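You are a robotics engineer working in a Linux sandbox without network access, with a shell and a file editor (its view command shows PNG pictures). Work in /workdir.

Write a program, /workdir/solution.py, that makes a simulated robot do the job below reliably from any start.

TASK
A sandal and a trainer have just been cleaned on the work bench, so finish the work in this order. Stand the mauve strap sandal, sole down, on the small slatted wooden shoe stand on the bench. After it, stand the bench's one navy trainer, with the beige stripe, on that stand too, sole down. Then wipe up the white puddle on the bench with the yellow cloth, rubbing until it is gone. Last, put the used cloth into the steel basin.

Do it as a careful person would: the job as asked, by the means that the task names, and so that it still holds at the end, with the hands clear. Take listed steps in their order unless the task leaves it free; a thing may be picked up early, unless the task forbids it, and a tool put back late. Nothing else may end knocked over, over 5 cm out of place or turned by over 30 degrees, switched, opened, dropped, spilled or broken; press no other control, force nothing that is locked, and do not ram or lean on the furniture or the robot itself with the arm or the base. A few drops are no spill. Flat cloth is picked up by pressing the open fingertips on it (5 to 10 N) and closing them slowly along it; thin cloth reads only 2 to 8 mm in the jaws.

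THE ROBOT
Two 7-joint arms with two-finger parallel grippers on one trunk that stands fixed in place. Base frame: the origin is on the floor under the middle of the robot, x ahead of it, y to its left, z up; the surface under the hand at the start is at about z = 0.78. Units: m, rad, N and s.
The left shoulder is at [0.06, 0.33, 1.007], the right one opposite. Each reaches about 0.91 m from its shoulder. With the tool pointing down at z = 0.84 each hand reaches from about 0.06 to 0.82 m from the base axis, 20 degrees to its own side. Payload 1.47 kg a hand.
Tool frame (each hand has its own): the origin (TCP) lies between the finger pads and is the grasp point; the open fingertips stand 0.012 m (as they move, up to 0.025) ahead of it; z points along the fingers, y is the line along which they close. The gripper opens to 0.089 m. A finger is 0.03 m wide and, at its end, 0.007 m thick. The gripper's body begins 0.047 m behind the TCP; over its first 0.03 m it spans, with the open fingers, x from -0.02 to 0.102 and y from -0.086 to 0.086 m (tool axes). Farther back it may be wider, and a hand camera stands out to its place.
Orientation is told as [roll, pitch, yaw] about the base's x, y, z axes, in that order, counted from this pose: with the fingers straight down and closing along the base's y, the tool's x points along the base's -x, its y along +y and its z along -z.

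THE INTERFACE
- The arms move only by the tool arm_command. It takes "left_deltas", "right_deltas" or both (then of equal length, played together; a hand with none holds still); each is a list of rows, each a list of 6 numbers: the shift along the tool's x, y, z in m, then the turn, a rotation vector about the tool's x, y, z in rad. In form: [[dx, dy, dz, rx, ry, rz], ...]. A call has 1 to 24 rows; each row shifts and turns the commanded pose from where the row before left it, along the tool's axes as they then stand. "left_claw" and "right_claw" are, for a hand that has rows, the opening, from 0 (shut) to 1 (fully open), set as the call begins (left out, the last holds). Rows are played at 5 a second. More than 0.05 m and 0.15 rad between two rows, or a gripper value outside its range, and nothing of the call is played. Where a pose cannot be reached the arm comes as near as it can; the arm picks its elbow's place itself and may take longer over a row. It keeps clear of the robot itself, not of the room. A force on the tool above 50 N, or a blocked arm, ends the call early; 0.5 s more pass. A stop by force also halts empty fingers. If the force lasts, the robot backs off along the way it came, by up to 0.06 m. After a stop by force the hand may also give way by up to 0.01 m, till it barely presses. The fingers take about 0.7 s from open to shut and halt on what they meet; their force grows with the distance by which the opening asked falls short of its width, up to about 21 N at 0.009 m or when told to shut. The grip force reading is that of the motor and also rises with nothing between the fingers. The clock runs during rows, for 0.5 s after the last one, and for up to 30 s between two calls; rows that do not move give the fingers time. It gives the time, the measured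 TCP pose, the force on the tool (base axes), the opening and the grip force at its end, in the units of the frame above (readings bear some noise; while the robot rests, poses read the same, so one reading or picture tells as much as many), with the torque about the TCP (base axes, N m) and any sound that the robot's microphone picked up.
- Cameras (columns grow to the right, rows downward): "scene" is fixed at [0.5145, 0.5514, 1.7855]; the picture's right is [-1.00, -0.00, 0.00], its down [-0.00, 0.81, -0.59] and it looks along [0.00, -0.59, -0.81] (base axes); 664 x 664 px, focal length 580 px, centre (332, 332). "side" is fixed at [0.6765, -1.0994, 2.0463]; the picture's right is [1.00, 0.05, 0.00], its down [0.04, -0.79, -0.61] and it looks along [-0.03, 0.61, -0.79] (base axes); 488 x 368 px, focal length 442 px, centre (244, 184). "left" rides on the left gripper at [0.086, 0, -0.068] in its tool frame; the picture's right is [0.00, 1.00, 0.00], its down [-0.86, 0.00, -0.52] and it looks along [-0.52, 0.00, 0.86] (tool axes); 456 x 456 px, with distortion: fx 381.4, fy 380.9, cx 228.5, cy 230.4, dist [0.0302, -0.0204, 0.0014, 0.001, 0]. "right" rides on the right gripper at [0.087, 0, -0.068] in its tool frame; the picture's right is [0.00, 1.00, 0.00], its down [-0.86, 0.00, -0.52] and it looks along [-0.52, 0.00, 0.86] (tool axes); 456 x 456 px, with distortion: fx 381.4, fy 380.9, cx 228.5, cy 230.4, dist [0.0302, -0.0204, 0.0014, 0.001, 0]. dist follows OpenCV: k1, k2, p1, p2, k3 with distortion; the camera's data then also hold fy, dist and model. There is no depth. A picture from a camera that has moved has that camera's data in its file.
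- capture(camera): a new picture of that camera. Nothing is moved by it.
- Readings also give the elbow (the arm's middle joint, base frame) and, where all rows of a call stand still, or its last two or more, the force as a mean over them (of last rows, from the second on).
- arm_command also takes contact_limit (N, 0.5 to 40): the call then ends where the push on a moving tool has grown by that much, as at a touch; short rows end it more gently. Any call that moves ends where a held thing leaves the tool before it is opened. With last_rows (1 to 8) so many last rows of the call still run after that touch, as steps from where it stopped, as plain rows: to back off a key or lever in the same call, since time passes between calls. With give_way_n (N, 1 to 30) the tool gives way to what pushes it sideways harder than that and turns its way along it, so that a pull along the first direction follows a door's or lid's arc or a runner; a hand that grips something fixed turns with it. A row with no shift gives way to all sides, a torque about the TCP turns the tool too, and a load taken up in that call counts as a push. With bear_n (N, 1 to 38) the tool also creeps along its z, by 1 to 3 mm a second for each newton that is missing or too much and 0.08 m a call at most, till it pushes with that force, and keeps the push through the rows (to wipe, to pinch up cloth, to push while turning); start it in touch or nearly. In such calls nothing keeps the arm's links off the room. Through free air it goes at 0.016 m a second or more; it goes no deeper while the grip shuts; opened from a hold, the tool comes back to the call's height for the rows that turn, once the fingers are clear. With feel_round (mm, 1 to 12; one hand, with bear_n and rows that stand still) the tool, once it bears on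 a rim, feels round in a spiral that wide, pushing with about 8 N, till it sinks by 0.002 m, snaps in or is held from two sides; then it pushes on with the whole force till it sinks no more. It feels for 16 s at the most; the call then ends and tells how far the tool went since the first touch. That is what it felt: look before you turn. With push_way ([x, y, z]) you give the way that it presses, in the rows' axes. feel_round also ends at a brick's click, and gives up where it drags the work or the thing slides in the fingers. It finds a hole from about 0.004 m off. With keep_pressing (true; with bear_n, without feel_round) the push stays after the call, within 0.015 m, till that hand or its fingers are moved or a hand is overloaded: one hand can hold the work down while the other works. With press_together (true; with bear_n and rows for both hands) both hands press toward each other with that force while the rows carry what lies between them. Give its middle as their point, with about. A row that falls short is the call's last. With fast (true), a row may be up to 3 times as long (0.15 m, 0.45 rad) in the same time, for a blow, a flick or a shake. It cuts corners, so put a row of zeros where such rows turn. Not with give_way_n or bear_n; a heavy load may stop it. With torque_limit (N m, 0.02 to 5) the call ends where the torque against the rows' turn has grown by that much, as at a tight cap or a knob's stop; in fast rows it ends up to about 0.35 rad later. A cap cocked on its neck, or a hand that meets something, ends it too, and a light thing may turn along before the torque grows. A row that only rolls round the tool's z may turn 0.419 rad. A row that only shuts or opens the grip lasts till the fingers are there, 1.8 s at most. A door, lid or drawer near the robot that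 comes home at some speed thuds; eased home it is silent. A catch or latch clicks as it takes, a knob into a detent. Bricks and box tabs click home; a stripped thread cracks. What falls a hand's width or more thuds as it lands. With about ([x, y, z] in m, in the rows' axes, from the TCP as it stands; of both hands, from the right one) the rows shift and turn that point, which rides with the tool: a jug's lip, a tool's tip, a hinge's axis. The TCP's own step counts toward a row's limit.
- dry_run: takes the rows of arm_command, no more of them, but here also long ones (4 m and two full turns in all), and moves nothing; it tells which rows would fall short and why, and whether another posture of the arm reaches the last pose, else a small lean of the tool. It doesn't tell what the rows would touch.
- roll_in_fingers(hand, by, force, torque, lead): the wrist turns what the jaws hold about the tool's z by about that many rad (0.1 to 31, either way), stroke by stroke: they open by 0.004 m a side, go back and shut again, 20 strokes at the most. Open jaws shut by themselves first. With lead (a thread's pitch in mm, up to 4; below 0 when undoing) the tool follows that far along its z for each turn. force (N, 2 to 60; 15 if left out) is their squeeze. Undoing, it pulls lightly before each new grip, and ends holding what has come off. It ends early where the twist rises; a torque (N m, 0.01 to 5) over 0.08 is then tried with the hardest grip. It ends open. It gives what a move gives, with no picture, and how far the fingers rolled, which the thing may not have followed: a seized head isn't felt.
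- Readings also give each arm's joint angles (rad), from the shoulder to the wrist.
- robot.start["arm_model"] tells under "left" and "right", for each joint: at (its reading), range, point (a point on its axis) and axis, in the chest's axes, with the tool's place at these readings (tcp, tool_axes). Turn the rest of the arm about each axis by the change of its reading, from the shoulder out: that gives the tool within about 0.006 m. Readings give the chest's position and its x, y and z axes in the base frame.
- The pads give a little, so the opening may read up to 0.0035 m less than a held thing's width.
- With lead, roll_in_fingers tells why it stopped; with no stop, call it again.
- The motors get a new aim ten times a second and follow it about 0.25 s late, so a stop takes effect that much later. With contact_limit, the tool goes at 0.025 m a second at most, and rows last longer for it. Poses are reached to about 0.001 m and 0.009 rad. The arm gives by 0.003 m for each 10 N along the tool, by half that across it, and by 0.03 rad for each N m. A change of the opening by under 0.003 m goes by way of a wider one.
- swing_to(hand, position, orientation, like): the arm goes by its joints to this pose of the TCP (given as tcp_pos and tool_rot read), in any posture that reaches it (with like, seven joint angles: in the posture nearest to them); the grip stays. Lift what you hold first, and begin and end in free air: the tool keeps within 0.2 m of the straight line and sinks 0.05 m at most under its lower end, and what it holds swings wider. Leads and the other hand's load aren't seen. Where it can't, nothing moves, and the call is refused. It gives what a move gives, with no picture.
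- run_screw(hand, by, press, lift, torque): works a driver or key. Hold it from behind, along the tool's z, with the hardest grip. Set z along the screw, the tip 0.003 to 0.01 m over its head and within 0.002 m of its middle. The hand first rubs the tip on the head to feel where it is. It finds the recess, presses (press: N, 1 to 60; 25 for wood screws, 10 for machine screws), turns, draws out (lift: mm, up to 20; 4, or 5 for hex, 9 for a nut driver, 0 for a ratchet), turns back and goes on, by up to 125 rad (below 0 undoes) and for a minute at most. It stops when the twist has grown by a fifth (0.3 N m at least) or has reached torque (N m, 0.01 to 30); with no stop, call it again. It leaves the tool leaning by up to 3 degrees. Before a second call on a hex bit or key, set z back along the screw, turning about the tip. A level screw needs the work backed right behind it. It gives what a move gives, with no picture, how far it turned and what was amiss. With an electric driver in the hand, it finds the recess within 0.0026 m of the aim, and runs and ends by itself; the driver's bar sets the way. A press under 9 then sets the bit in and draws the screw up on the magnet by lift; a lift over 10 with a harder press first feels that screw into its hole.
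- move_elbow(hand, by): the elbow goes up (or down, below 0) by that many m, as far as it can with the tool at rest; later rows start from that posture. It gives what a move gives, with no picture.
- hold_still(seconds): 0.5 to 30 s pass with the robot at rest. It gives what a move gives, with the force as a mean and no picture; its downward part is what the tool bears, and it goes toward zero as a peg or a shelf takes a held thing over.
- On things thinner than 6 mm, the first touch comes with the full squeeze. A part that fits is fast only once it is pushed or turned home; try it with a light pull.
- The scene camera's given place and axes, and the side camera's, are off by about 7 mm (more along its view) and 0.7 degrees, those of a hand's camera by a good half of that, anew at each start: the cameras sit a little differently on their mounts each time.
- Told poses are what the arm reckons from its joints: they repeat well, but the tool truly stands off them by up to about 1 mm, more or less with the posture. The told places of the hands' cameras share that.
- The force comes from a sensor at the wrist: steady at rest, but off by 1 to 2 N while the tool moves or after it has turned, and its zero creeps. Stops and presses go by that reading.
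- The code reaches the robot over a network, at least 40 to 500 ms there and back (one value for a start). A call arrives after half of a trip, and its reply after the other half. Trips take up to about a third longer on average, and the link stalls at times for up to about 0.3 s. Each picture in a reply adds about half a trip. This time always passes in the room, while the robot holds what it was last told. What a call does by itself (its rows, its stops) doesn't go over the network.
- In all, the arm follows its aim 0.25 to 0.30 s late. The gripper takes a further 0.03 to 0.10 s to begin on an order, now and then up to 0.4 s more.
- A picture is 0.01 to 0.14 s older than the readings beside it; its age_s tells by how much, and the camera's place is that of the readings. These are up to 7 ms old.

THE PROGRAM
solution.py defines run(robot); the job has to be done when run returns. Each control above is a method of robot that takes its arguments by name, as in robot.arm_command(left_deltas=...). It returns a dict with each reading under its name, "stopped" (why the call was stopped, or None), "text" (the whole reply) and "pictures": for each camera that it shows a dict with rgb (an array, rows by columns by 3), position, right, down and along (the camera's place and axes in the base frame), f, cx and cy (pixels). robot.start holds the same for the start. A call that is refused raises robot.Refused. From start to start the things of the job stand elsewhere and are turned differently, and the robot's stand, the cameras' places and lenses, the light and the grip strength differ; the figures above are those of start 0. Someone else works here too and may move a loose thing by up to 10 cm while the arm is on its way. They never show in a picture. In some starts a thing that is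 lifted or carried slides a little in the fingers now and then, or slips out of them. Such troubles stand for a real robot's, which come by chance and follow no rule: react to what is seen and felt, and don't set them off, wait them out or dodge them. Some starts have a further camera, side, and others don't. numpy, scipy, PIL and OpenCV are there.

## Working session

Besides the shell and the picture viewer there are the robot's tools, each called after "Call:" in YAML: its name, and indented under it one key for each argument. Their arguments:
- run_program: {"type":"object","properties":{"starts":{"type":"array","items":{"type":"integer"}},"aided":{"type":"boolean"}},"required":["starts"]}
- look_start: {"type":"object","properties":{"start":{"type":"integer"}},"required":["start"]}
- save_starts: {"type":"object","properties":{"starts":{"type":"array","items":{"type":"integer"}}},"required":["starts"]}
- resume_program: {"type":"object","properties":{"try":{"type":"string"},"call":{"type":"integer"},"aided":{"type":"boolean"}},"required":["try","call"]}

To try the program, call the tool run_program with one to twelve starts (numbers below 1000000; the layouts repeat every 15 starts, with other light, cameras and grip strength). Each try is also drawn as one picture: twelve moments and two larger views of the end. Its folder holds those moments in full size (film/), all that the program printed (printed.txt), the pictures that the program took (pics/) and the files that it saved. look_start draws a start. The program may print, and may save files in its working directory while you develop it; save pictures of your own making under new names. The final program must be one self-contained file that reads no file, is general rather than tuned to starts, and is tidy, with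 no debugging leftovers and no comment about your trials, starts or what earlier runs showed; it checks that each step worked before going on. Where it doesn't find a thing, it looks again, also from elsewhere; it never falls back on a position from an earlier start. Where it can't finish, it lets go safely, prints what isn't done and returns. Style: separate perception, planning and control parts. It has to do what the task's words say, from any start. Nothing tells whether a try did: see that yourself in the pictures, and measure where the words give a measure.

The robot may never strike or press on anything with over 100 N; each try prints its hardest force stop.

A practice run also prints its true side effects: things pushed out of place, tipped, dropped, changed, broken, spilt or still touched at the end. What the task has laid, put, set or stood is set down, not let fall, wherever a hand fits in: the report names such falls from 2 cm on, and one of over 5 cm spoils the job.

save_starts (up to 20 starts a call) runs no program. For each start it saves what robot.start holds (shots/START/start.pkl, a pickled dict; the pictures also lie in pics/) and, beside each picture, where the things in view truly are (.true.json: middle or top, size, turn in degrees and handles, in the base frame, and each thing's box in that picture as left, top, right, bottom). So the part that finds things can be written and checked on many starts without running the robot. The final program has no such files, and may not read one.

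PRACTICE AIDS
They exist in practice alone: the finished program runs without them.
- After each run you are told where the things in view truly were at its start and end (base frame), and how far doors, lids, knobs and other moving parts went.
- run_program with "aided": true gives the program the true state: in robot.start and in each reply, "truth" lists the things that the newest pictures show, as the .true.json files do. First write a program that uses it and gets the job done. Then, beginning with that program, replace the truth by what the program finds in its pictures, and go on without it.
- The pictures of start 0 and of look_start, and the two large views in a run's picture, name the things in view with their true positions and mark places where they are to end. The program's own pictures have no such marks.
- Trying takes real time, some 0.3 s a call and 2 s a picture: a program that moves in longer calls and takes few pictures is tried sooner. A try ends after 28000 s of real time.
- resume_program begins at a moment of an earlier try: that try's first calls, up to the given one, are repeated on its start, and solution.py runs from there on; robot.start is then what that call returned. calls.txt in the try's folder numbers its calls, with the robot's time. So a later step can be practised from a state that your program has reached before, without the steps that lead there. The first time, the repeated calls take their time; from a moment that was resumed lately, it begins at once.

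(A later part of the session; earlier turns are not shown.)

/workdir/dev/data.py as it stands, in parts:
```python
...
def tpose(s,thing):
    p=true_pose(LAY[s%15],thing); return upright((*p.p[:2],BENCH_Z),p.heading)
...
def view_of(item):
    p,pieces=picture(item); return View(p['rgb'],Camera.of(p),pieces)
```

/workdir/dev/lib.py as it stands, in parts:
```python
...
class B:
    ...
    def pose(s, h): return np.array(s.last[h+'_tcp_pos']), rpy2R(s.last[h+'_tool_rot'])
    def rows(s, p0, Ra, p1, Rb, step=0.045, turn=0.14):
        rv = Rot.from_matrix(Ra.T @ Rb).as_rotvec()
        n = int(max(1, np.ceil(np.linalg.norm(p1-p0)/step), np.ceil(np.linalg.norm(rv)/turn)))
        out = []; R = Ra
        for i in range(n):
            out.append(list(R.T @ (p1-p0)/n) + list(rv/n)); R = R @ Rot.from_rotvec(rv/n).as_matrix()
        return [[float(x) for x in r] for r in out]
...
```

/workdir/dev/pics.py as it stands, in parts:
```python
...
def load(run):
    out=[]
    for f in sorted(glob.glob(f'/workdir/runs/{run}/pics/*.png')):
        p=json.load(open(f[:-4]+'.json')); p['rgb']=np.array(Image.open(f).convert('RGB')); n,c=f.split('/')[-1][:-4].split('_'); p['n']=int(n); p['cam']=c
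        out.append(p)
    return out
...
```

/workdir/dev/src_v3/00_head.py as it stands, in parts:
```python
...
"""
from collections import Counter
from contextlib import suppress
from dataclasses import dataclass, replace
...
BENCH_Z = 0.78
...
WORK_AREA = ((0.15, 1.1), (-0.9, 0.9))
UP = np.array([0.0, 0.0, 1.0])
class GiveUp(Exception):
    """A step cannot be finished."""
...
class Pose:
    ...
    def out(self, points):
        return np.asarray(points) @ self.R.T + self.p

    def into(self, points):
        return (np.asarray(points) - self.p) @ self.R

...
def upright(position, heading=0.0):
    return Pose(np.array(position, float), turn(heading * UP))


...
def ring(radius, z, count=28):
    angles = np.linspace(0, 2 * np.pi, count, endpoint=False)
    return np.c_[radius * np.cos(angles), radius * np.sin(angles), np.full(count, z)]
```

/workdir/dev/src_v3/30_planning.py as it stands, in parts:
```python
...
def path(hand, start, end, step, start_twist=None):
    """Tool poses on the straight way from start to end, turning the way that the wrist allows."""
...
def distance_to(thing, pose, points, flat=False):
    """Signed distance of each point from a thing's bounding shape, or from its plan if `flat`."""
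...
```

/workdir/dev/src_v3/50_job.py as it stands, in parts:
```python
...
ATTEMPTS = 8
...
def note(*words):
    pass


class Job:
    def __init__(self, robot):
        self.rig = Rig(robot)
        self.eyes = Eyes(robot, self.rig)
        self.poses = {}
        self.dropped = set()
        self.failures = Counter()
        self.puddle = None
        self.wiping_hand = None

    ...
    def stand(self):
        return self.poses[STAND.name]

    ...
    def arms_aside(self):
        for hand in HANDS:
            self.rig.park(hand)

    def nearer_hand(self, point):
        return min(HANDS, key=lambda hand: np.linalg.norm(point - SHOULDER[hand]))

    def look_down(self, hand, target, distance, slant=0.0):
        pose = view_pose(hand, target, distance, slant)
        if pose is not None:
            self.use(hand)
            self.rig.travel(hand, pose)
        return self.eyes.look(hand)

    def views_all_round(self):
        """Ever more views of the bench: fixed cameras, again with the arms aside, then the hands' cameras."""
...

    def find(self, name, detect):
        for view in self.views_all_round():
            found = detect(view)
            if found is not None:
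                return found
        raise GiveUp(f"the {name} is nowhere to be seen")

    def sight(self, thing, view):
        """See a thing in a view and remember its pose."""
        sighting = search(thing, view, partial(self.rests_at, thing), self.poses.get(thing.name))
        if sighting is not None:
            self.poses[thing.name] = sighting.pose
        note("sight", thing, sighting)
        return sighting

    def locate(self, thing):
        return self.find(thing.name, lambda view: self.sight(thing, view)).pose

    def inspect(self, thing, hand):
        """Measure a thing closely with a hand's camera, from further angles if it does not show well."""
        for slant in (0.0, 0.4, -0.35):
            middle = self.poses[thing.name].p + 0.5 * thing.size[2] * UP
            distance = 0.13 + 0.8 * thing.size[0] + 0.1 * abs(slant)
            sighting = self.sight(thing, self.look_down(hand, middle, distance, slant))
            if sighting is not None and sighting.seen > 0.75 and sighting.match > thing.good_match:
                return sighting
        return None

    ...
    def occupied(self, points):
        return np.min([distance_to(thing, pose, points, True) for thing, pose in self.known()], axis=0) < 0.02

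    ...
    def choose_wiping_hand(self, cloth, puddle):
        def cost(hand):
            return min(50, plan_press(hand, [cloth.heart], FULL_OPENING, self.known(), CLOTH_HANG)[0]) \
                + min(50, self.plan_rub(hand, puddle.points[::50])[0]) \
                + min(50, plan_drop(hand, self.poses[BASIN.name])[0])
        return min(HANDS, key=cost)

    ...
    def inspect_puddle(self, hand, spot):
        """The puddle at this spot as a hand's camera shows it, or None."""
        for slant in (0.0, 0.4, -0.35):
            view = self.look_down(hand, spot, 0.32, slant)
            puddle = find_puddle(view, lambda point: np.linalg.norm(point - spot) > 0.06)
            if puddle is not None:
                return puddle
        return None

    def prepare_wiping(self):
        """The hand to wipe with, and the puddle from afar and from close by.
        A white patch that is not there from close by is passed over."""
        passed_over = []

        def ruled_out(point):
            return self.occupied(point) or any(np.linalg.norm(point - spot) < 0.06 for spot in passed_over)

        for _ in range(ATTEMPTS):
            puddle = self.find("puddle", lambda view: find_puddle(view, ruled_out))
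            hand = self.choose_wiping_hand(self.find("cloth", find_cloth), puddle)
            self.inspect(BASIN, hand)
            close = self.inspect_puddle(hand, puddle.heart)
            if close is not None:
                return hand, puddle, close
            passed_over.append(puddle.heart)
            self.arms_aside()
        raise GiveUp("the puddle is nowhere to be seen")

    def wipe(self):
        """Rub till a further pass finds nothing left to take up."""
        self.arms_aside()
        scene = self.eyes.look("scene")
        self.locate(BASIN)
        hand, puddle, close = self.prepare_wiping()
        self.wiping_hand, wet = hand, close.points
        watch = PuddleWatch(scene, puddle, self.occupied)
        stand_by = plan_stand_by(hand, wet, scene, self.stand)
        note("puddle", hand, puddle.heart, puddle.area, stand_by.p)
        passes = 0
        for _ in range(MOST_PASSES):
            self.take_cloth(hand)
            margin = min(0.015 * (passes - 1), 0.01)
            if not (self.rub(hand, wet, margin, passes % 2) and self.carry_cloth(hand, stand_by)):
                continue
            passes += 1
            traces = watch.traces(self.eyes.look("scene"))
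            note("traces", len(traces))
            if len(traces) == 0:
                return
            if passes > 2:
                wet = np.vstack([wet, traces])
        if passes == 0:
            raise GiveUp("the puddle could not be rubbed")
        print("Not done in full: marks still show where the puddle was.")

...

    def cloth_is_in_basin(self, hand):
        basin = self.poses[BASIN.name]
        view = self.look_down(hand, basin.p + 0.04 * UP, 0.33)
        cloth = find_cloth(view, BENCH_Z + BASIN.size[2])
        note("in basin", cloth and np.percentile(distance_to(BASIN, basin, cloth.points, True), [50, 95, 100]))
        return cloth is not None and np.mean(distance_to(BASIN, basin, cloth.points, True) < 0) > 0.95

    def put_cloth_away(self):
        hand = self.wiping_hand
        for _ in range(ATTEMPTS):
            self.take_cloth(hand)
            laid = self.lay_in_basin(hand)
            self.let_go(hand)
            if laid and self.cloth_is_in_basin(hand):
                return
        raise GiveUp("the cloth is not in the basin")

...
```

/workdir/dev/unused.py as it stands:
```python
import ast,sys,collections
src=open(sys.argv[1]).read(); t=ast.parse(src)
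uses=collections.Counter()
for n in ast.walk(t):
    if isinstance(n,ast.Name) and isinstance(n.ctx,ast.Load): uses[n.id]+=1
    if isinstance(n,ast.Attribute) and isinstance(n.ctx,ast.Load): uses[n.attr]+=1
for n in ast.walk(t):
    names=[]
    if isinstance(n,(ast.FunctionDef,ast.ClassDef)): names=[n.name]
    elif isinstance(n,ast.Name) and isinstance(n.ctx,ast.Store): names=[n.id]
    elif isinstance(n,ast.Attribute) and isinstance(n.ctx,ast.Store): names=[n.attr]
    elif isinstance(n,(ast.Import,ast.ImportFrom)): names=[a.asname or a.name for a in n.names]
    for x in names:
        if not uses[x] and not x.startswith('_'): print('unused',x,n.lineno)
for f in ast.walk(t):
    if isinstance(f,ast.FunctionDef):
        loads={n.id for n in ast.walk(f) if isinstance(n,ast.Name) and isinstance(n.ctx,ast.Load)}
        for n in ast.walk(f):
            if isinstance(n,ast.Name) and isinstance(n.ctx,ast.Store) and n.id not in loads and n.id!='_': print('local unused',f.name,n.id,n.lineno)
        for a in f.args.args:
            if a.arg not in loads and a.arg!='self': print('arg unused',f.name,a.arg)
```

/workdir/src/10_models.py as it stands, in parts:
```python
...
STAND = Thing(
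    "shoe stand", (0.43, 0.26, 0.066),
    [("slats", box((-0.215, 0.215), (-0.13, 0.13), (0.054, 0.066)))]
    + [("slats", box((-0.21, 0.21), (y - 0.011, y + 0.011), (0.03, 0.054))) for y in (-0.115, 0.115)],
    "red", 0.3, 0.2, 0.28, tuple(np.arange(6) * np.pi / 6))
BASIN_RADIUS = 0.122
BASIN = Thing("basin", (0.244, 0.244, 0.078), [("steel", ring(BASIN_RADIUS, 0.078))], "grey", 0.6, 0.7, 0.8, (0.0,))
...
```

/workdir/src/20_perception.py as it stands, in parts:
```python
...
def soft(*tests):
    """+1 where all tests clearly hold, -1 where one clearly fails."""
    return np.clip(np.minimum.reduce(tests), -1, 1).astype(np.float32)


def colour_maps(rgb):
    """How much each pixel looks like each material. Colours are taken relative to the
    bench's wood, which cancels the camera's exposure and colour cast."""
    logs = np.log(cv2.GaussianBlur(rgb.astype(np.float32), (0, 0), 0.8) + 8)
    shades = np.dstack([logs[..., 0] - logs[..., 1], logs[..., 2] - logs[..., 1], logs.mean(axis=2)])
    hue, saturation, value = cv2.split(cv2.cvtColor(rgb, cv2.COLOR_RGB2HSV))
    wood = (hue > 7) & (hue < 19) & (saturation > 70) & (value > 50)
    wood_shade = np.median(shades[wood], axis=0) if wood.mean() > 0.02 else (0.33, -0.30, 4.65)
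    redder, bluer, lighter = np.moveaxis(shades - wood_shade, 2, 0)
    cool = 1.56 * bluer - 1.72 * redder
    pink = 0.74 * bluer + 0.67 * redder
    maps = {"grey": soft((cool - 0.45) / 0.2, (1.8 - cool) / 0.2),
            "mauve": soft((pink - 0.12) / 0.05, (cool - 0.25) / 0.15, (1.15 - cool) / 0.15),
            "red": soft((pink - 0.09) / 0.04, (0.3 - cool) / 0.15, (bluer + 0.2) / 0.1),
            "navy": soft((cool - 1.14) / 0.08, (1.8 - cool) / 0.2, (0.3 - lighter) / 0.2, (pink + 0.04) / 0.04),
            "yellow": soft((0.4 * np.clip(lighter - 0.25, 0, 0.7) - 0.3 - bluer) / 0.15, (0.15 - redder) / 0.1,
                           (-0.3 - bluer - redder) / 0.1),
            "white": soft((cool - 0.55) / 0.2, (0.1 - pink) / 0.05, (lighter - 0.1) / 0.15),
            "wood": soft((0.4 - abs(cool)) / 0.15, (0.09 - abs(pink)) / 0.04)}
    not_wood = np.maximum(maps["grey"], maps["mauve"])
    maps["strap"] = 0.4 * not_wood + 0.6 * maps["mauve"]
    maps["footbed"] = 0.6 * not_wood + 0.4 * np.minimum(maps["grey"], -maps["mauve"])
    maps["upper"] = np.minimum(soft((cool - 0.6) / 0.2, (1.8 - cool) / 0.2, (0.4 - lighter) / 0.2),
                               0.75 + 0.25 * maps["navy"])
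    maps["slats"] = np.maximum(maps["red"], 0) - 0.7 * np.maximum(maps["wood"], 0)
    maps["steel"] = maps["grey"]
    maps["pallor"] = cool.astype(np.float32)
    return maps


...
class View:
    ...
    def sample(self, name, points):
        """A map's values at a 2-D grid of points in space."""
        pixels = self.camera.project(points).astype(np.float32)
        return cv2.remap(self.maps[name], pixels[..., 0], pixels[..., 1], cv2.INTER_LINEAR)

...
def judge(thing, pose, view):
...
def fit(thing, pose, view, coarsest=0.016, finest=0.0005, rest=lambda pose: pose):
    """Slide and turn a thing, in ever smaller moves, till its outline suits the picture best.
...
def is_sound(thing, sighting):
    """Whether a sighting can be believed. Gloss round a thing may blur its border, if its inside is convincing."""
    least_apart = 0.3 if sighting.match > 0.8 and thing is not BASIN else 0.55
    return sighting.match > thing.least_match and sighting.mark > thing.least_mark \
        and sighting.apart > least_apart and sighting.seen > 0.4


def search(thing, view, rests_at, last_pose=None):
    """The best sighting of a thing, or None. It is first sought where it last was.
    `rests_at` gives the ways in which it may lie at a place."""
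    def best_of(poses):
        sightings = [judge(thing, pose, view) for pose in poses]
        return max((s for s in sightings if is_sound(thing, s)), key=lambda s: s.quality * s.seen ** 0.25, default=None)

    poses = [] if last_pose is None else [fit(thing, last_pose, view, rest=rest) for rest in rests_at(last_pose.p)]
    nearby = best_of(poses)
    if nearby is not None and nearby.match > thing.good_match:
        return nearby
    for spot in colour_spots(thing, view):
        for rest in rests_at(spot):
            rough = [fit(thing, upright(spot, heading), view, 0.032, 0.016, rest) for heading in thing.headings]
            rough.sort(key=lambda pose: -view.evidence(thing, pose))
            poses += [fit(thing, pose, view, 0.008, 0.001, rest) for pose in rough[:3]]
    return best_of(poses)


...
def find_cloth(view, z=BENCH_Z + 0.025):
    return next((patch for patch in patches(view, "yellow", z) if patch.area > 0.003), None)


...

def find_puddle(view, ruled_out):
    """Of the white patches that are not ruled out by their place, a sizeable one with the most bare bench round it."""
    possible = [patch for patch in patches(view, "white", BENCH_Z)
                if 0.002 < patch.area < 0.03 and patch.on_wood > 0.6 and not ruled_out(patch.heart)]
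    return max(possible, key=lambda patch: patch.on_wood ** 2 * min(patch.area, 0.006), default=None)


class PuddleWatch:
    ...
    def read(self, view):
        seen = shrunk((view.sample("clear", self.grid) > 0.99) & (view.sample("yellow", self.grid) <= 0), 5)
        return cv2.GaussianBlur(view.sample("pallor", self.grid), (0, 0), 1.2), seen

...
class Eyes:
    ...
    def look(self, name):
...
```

```bash
cd /workdir && python3 - <<'EOF'
def sub(f,a,b):
    s=open(f).read(); assert s.count(a)==1,(f,a,s.count(a)); open(f,'w').write(s.replace(a,b))
H,Pe,J='/workdir/src/00_head.py','/workdir/src/20_perception.py','/workdir/src/50_job.py'
sub(H,'from collections import Counter\n','from collections import Counter, defaultdict\n')
sub(Pe,'''"red": soft((pink - 0.09) / 0.04, (0.3 - cool) / 0.15, (bluer + 0.2) / 0.1),''',
       '''"red": soft((pink - 0.09) / 0.04, (0.3 - cool) / 0.15, (bluer + 0.2) / 0.1, (0.58 - redder) / 0.1),''')
sub(Pe,'''    least_apart = 0.3 if sighting.match > 0.8 and thing is not BASIN else 0.55
    return sighting.match > thing.least_match and sighting.mark > thing.least_mark \\
        and sighting.apart > least_apart and sighting.seen > 0.4
''','''    least_apart = 0.55 if sighting.match < 0.8 else 0.45 if thing is BASIN else 0.3
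    in_work_area = all(low < value < high for value, (low, high) in zip(sighting.pose.p, WORK_AREA))
    return in_work_area and sighting.match > thing.least_match and sighting.mark > thing.least_mark \\
        and sighting.apart > least_apart and sighting.seen > 0.4
''')
sub(Pe,'''def search(thing, view, rests_at, last_pose=None):
    """The best sighting of a thing, or None. It is first sought where it last was.
    `rests_at` gives the ways in which it may lie at a place."""
    def best_of(poses):
        sightings = [judge(thing, pose, view) for pose in poses]
''','''def near_any(point, spots):
    return any(np.linalg.norm((point - spot)[:2]) < 0.06 for spot in spots)


def search(thing, view, rests_at, last_pose=None, not_at=()):
    """The best sighting of a thing, or None. It is first sought where it last was.
    `rests_at` gives the ways in which it may lie at a place; the spots `not_at` are left out."""
    def best_of(poses):
        sightings = [judge(thing, pose, view) for pose in poses if not near_any(pose.p, not_at)]
''')
sub(Pe,'''def find_puddle(view, ruled_out):''','''def cloth_lies_in(view, basin):
    """Whether the basin's steel shows where it should, with all of the cloth inside its rim."""
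    cloth = find_cloth(view, BENCH_Z + BASIN.size[2])
    wall = basin.out(ring(BASIN_RADIUS - 0.014, BASIN.size[2] - 0.012))
    return cloth is not None and np.mean(view.sample("grey", wall[None]) > 0) > 0.3 \\
        and np.mean(distance_to(BASIN, basin, cloth.points, True) < 0) > 0.95


def find_puddle(view, ruled_out):''')
sub(J,'''        self.failures = Counter()
''','''        self.failures = Counter()
        self.passed_over = defaultdict(list)
''')
sub(J,'''    def find(self, name, detect):
        for view in self.views_all_round():
            found = detect(view)
            if found is not None:
                return found
        raise GiveUp(f"the {name} is nowhere to be seen")

    def sight(self, thing, view):
        """See a thing in a view and remember its pose."""
        sighting = search(thing, view, partial(self.rests_at, thing), self.poses.get(thing.name))
''','''    def find(self, name, detect):
        """Look round till `detect` finds something; places that were passed over get another chance last."""
        for view in self.views_all_round():
            found = detect(view)
            if found is not None:
                return found
        if self.passed_over.pop(name, None):
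            return self.find(name, detect)
        raise GiveUp(f"the {name} is nowhere to be seen")

    def sight(self, thing, view, not_at=()):
        """See a thing in a view and remember its pose."""
        sighting = search(thing, view, partial(self.rests_at, thing), self.poses.get(thing.name), not_at)
''')
sub(J,'''        return self.find(thing.name, lambda view: self.sight(thing, view)).pose
''','''        return self.find(thing.name, lambda view: self.sight(thing, view, self.passed_over[thing.name])).pose
''')
sub(J,'''        """Measure a thing closely with a hand's camera, from further angles if it does not show well."""
''','''        """Measure a thing closely with a hand's camera, from further angles if it does not show well.
        If it does not show at all, what was seen there from afar is passed over from then on."""
        expected = self.poses[thing.name]
''')
sub(J,'''                return sighting
        return None

    def survey(self):
        self.arms_aside()
        self.locate(STAND)
        scene = self.eyes.look("scene")
        rough = self.sight(STAND, scene)
        close = self.inspect(STAND, "left")
        if rough is not None and close is not None and np.linalg.norm(close.pose.p - rough.pose.p) < 0.06:
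            self.eyes.bias["scene"] = close.pose.p - rough.pose.p
''','''                return sighting
        self.passed_over[thing.name].append(expected.p)
        return None

    def measure(self, thing):
        """Find a thing and make sure of it from close by."""
        for _ in range(ATTEMPTS):
            if self.inspect(thing, self.nearer_hand(self.locate(thing).p)) is not None:
                return
        raise GiveUp(f"the {thing.name} could not be made out from close by")

    def survey(self):
        """Measure the stand, correct the scene camera by it, and see roughly where the other things are."""
        self.arms_aside()
        scene = self.eyes.look("scene")
        self.measure(STAND)
        rough = judge(STAND, fit(STAND, self.stand, scene, 0.032), scene)
        if is_sound(STAND, rough) and np.linalg.norm(self.stand.p - rough.pose.p) < 0.08:
            self.eyes.bias["scene"] = self.stand.p - rough.pose.p
''')
sub(J,'''            puddle = find_puddle(view, lambda point: np.linalg.norm(point - spot) > 0.06)
            if puddle is not None:
                return puddle
        return None
''','''            puddle = find_puddle(view, lambda point: not near_any(point, [spot]))
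            if puddle is not None:
                return puddle
        self.passed_over["puddle"].append(spot)
        return None
''')
sub(J,'''        """The hand to wipe with, and the puddle from afar and from close by.
        A white patch that is not there from close by is passed over."""
        passed_over = []

        def ruled_out(point):
            return self.occupied(point) or any(np.linalg.norm(point - spot) < 0.06 for spot in passed_over)

        for _ in range(ATTEMPTS):
            puddle = self.find("puddle", lambda view: find_puddle(view, ruled_out))
            hand = self.choose_wiping_hand(self.find("cloth", find_cloth), puddle)
            self.inspect(BASIN, hand)
            close = self.inspect_puddle(hand, puddle.heart)
            if close is not None:
                return hand, puddle, close
            passed_over.append(puddle.heart)
            self.arms_aside()
        raise GiveUp("the puddle is nowhere to be seen")
''','''        """The hand to wipe with, and the puddle from afar and from close by."""
        def ruled_out(point):
            return self.occupied(point) or near_any(point, self.passed_over["puddle"])

        for _ in range(ATTEMPTS):
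            puddle = self.find("puddle", lambda view: find_puddle(view, ruled_out))
            cloth = self.find("cloth", find_cloth)
            self.measure(BASIN)
            hand = self.choose_wiping_hand(cloth, puddle)
            close = self.inspect_puddle(hand, puddle.heart)
            if close is not None:
                return hand, puddle, close
            self.arms_aside()
        raise GiveUp("the puddle could not be made out from close by")
''')
sub(J,'''        self.locate(BASIN)
        hand, puddle''','''        hand, puddle''')
sub(J,'''    def cloth_is_in_basin(self, hand):
        basin = self.poses[BASIN.name]
        view = self.look_down(hand, basin.p + 0.04 * UP, 0.33)
        cloth = find_cloth(view, BENCH_Z + BASIN.size[2])
        note("in basin", cloth and np.percentile(distance_to(BASIN, basin, cloth.points, True), [50, 95, 100]))
        return cloth is not None and np.mean(distance_to(BASIN, basin, cloth.points, True) < 0) > 0.95

''','')
sub(J,'''            if laid and self.cloth_is_in_basin(hand):
''','''            basin = self.poses[BASIN.name]
            if laid and cloth_lies_in(self.look_down(hand, basin.p + 0.04 * UP, 0.33), basin):
''')
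EOF
awk 'length>120 {print FILENAME": "FNR": "length}' src/*.py; dev/build_clean.sh
cat > dev/t16.py <<'EOF'
from data import *
C=pickle.load(open('dev/close.pkl','rb')); rows=[]
for r in C:
    if r[0]!='basin': continue
    s,run=r[1],r[6]; v=view_of(('h',s,run,r[7])); b=fit(BASIN,tpose(s,BASIN),v)
    last=[os.path.basename(f)[:-4] for f in sorted(glob.glob(f'runs/{run}/pics/*_right.png'))][-1]
    w=view_of(('h',s,run,last))
    if np.hypot(*w.camera.pose.into(b.p+0.04*UP)[:2])>0.05 or last==r[7]: continue
    cl=find_cloth(w,BENCH_Z+BASIN.size[2]); wall=b.out(ring(BASIN_RADIUS-0.014,BASIN.size[2]-0.012))
    rows.append((round(float(np.mean(w.sample('grey',wall[None])>0)),2),round(float(np.mean(distance_to(BASIN,b,cl.points,True)<0)),3) if cl else -1,s))
print(len(rows),sorted(rows)[:6],sorted(rows,key=lambda r:r[1])[:3])
f=lambda j:j and (np.round(j.pose.p,2),round(j.match,2),round(j.mark,2),round(j.apart,2),round(j.seen,2))
R=lambda spot:[partial(standing,BENCH_Z)]
for n in ('061','063','065'):
    v=view_of(('h',511,'016_start511',n+'_right')); print('511 trainer as basin',f(search(BASIN,v,R,upright((0.61,0.05,BENCH_Z)))))
v=view_of(('h',511,'016_start511','124_right')); print('511 cloth in basin?',cloth_lies_in(v,upright((0.61,0.05,BENCH_Z))))
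for n in ('011','014'):
    v=view_of(('h',517,'016_start517',n+'_left')); print('517 dustpan as stand',f(search(STAND,v,R,upright((0.88,1.05,BENCH_Z)))))
for it,th in ((('sur',517,'016_start517','008_scene'),STAND),(('pre',511,'016_start511','055_scene'),BASIN)): print(it[1],th.name,f(search(th,view_of(it),R)))
EOF
python3 dev/t16.py; python3 dev/close.py | cut -c1-150
```

```text
unused run 1505
45 [(0.61, 1.0, 22), (0.96, 1.0, 413), (1.0, 1.0, 2), (1.0, 1.0, 6), (1.0, 1.0, 12), (1.0, 1.0, 19)] [(1.0, 1.0, 12), (1.0, 1.0, 2), (1.0, 1.0, 6)]
511 trainer as basin None
511 trainer as basin None
511 trainer as basin None
511 cloth in basin? True
517 dustpan as stand None
517 dustpan as stand None
517 shoe stand (array([ 0.71, -0.16,  0.78]), np.float64(0.62), 0.78, 0.99, np.float64(1.0))
511 basin (array([ 0.77, -0.24,  0.78]), np.float64(1.0), 1.0, 0.65, np.float64(1.0))
shoe stand 75 good 0.28 match [0.37 0.38 0.43] mark [0.55 0.56 0.6 ] apart [0.86 0.98 1.  ] seen [0.7  0.87 0.96] worst [(409, np.float64(0.37)), (19,
sandal 76 good 0.73 match [0.85 0.88 0.93] mark [0.38 0.39 0.41] apart [0.72 0.79 0.85] seen [1. 1. 1.] worst [(409, np.float64(0.85)), (6, np.float64
trainer 64 good 0.63 match [0.7  0.73 0.79] mark [0.5  0.55 0.62] apart [0.75 0.76 0.91] seen [1. 1. 1.] worst [(303, np.float64(0.7)), (140, np.float
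basin 47 good 0.8 match [0.86 0.94 1.  ] mark [0.93 0.97 1.  ] apart [0.51 0.69 0.93] seen [0.99 0.99 1.  ] worst [(303, np.float64(0.86)), (522, np.f
```

```bash
cd /workdir; ls; wc -l src/*.py solution.py; cat dev/t16.py; cat dev/build_clean.sh
```

```text
__pycache__
dev
pics
runs
shots
solution.py
src
start0
view
   100 src/00_head.py
   136 src/10_models.py
   415 src/20_perception.py
   346 src/30_planning.py
   105 src/40_control.py
   433 src/50_job.py
  1520 solution.py
  3055 total
from data import *
C=pickle.load(open('dev/close.pkl','rb')); rows=[]
for r in C:
    if r[0]!='basin': continue
    s,run=r[1],r[6]; v=view_of(('h',s,run,r[7])); b=fit(BASIN,tpose(s,BASIN),v)
    last=[os.path.basename(f)[:-4] for f in sorted(glob.glob(f'runs/{run}/pics/*_right.png'))][-1]
    w=view_of(('h',s,run,last))
    if np.hypot(*w.camera.pose.into(b.p+0.04*UP)[:2])>0.05 or last==r[7]: continue
    cl=find_cloth(w,BENCH_Z+BASIN.size[2]); wall=b.out(ring(BASIN_RADIUS-0.014,BASIN.size[2]-0.012))
    rows.append((round(float(np.mean(w.sample('grey',wall[None])>0)),2),round(float(np.mean(distance_to(BASIN,b,cl.points,True)<0)),3) if cl else -1,s))
print(len(rows),sorted(rows)[:6],sorted(rows,key=lambda r:r[1])[:3])
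f=lambda j:j and (np.round(j.pose.p,2),round(j.match,2),round(j.mark,2),round(j.apart,2),round(j.seen,2))
R=lambda spot:[partial(standing,BENCH_Z)]
for n in ('061','063','065'):
    v=view_of(('h',511,'016_start511',n+'_right')); print('511 trainer as basin',f(search(BASIN,v,R,upright((0.61,0.05,BENCH_Z)))))
v=view_of(('h',511,'016_start511','124_right')); print('511 cloth in basin?',cloth_lies_in(v,upright((0.61,0.05,BENCH_Z))))
for n in ('011','014'):
    v=view_of(('h',517,'016_start517',n+'_left')); print('517 dustpan as stand',f(search(STAND,v,R,upright((0.88,1.05,BENCH_Z)))))
for it,th in ((('sur',517,'016_start517','008_scene'),STAND),(('pre',511,'016_start511','055_scene'),BASIN)): print(it[1],th.name,f(search(th,view_of(it),R)))
#!/bin/bash
cd /workdir
python3 - <<'PY'
import glob,re
s=''.join(open(f).read() for f in sorted(glob.glob('src/*.py')))
s=s.replace('def note(*words):\n    pass\n\n\n','')
s=re.sub(r'^ *note\(.*\)\n','',s,flags=re.M)
assert 'note(' not in s
open('solution.py','w').write(s)
PY
python3 -m py_compile solution.py && python3 dev/unused.py solution.py
```

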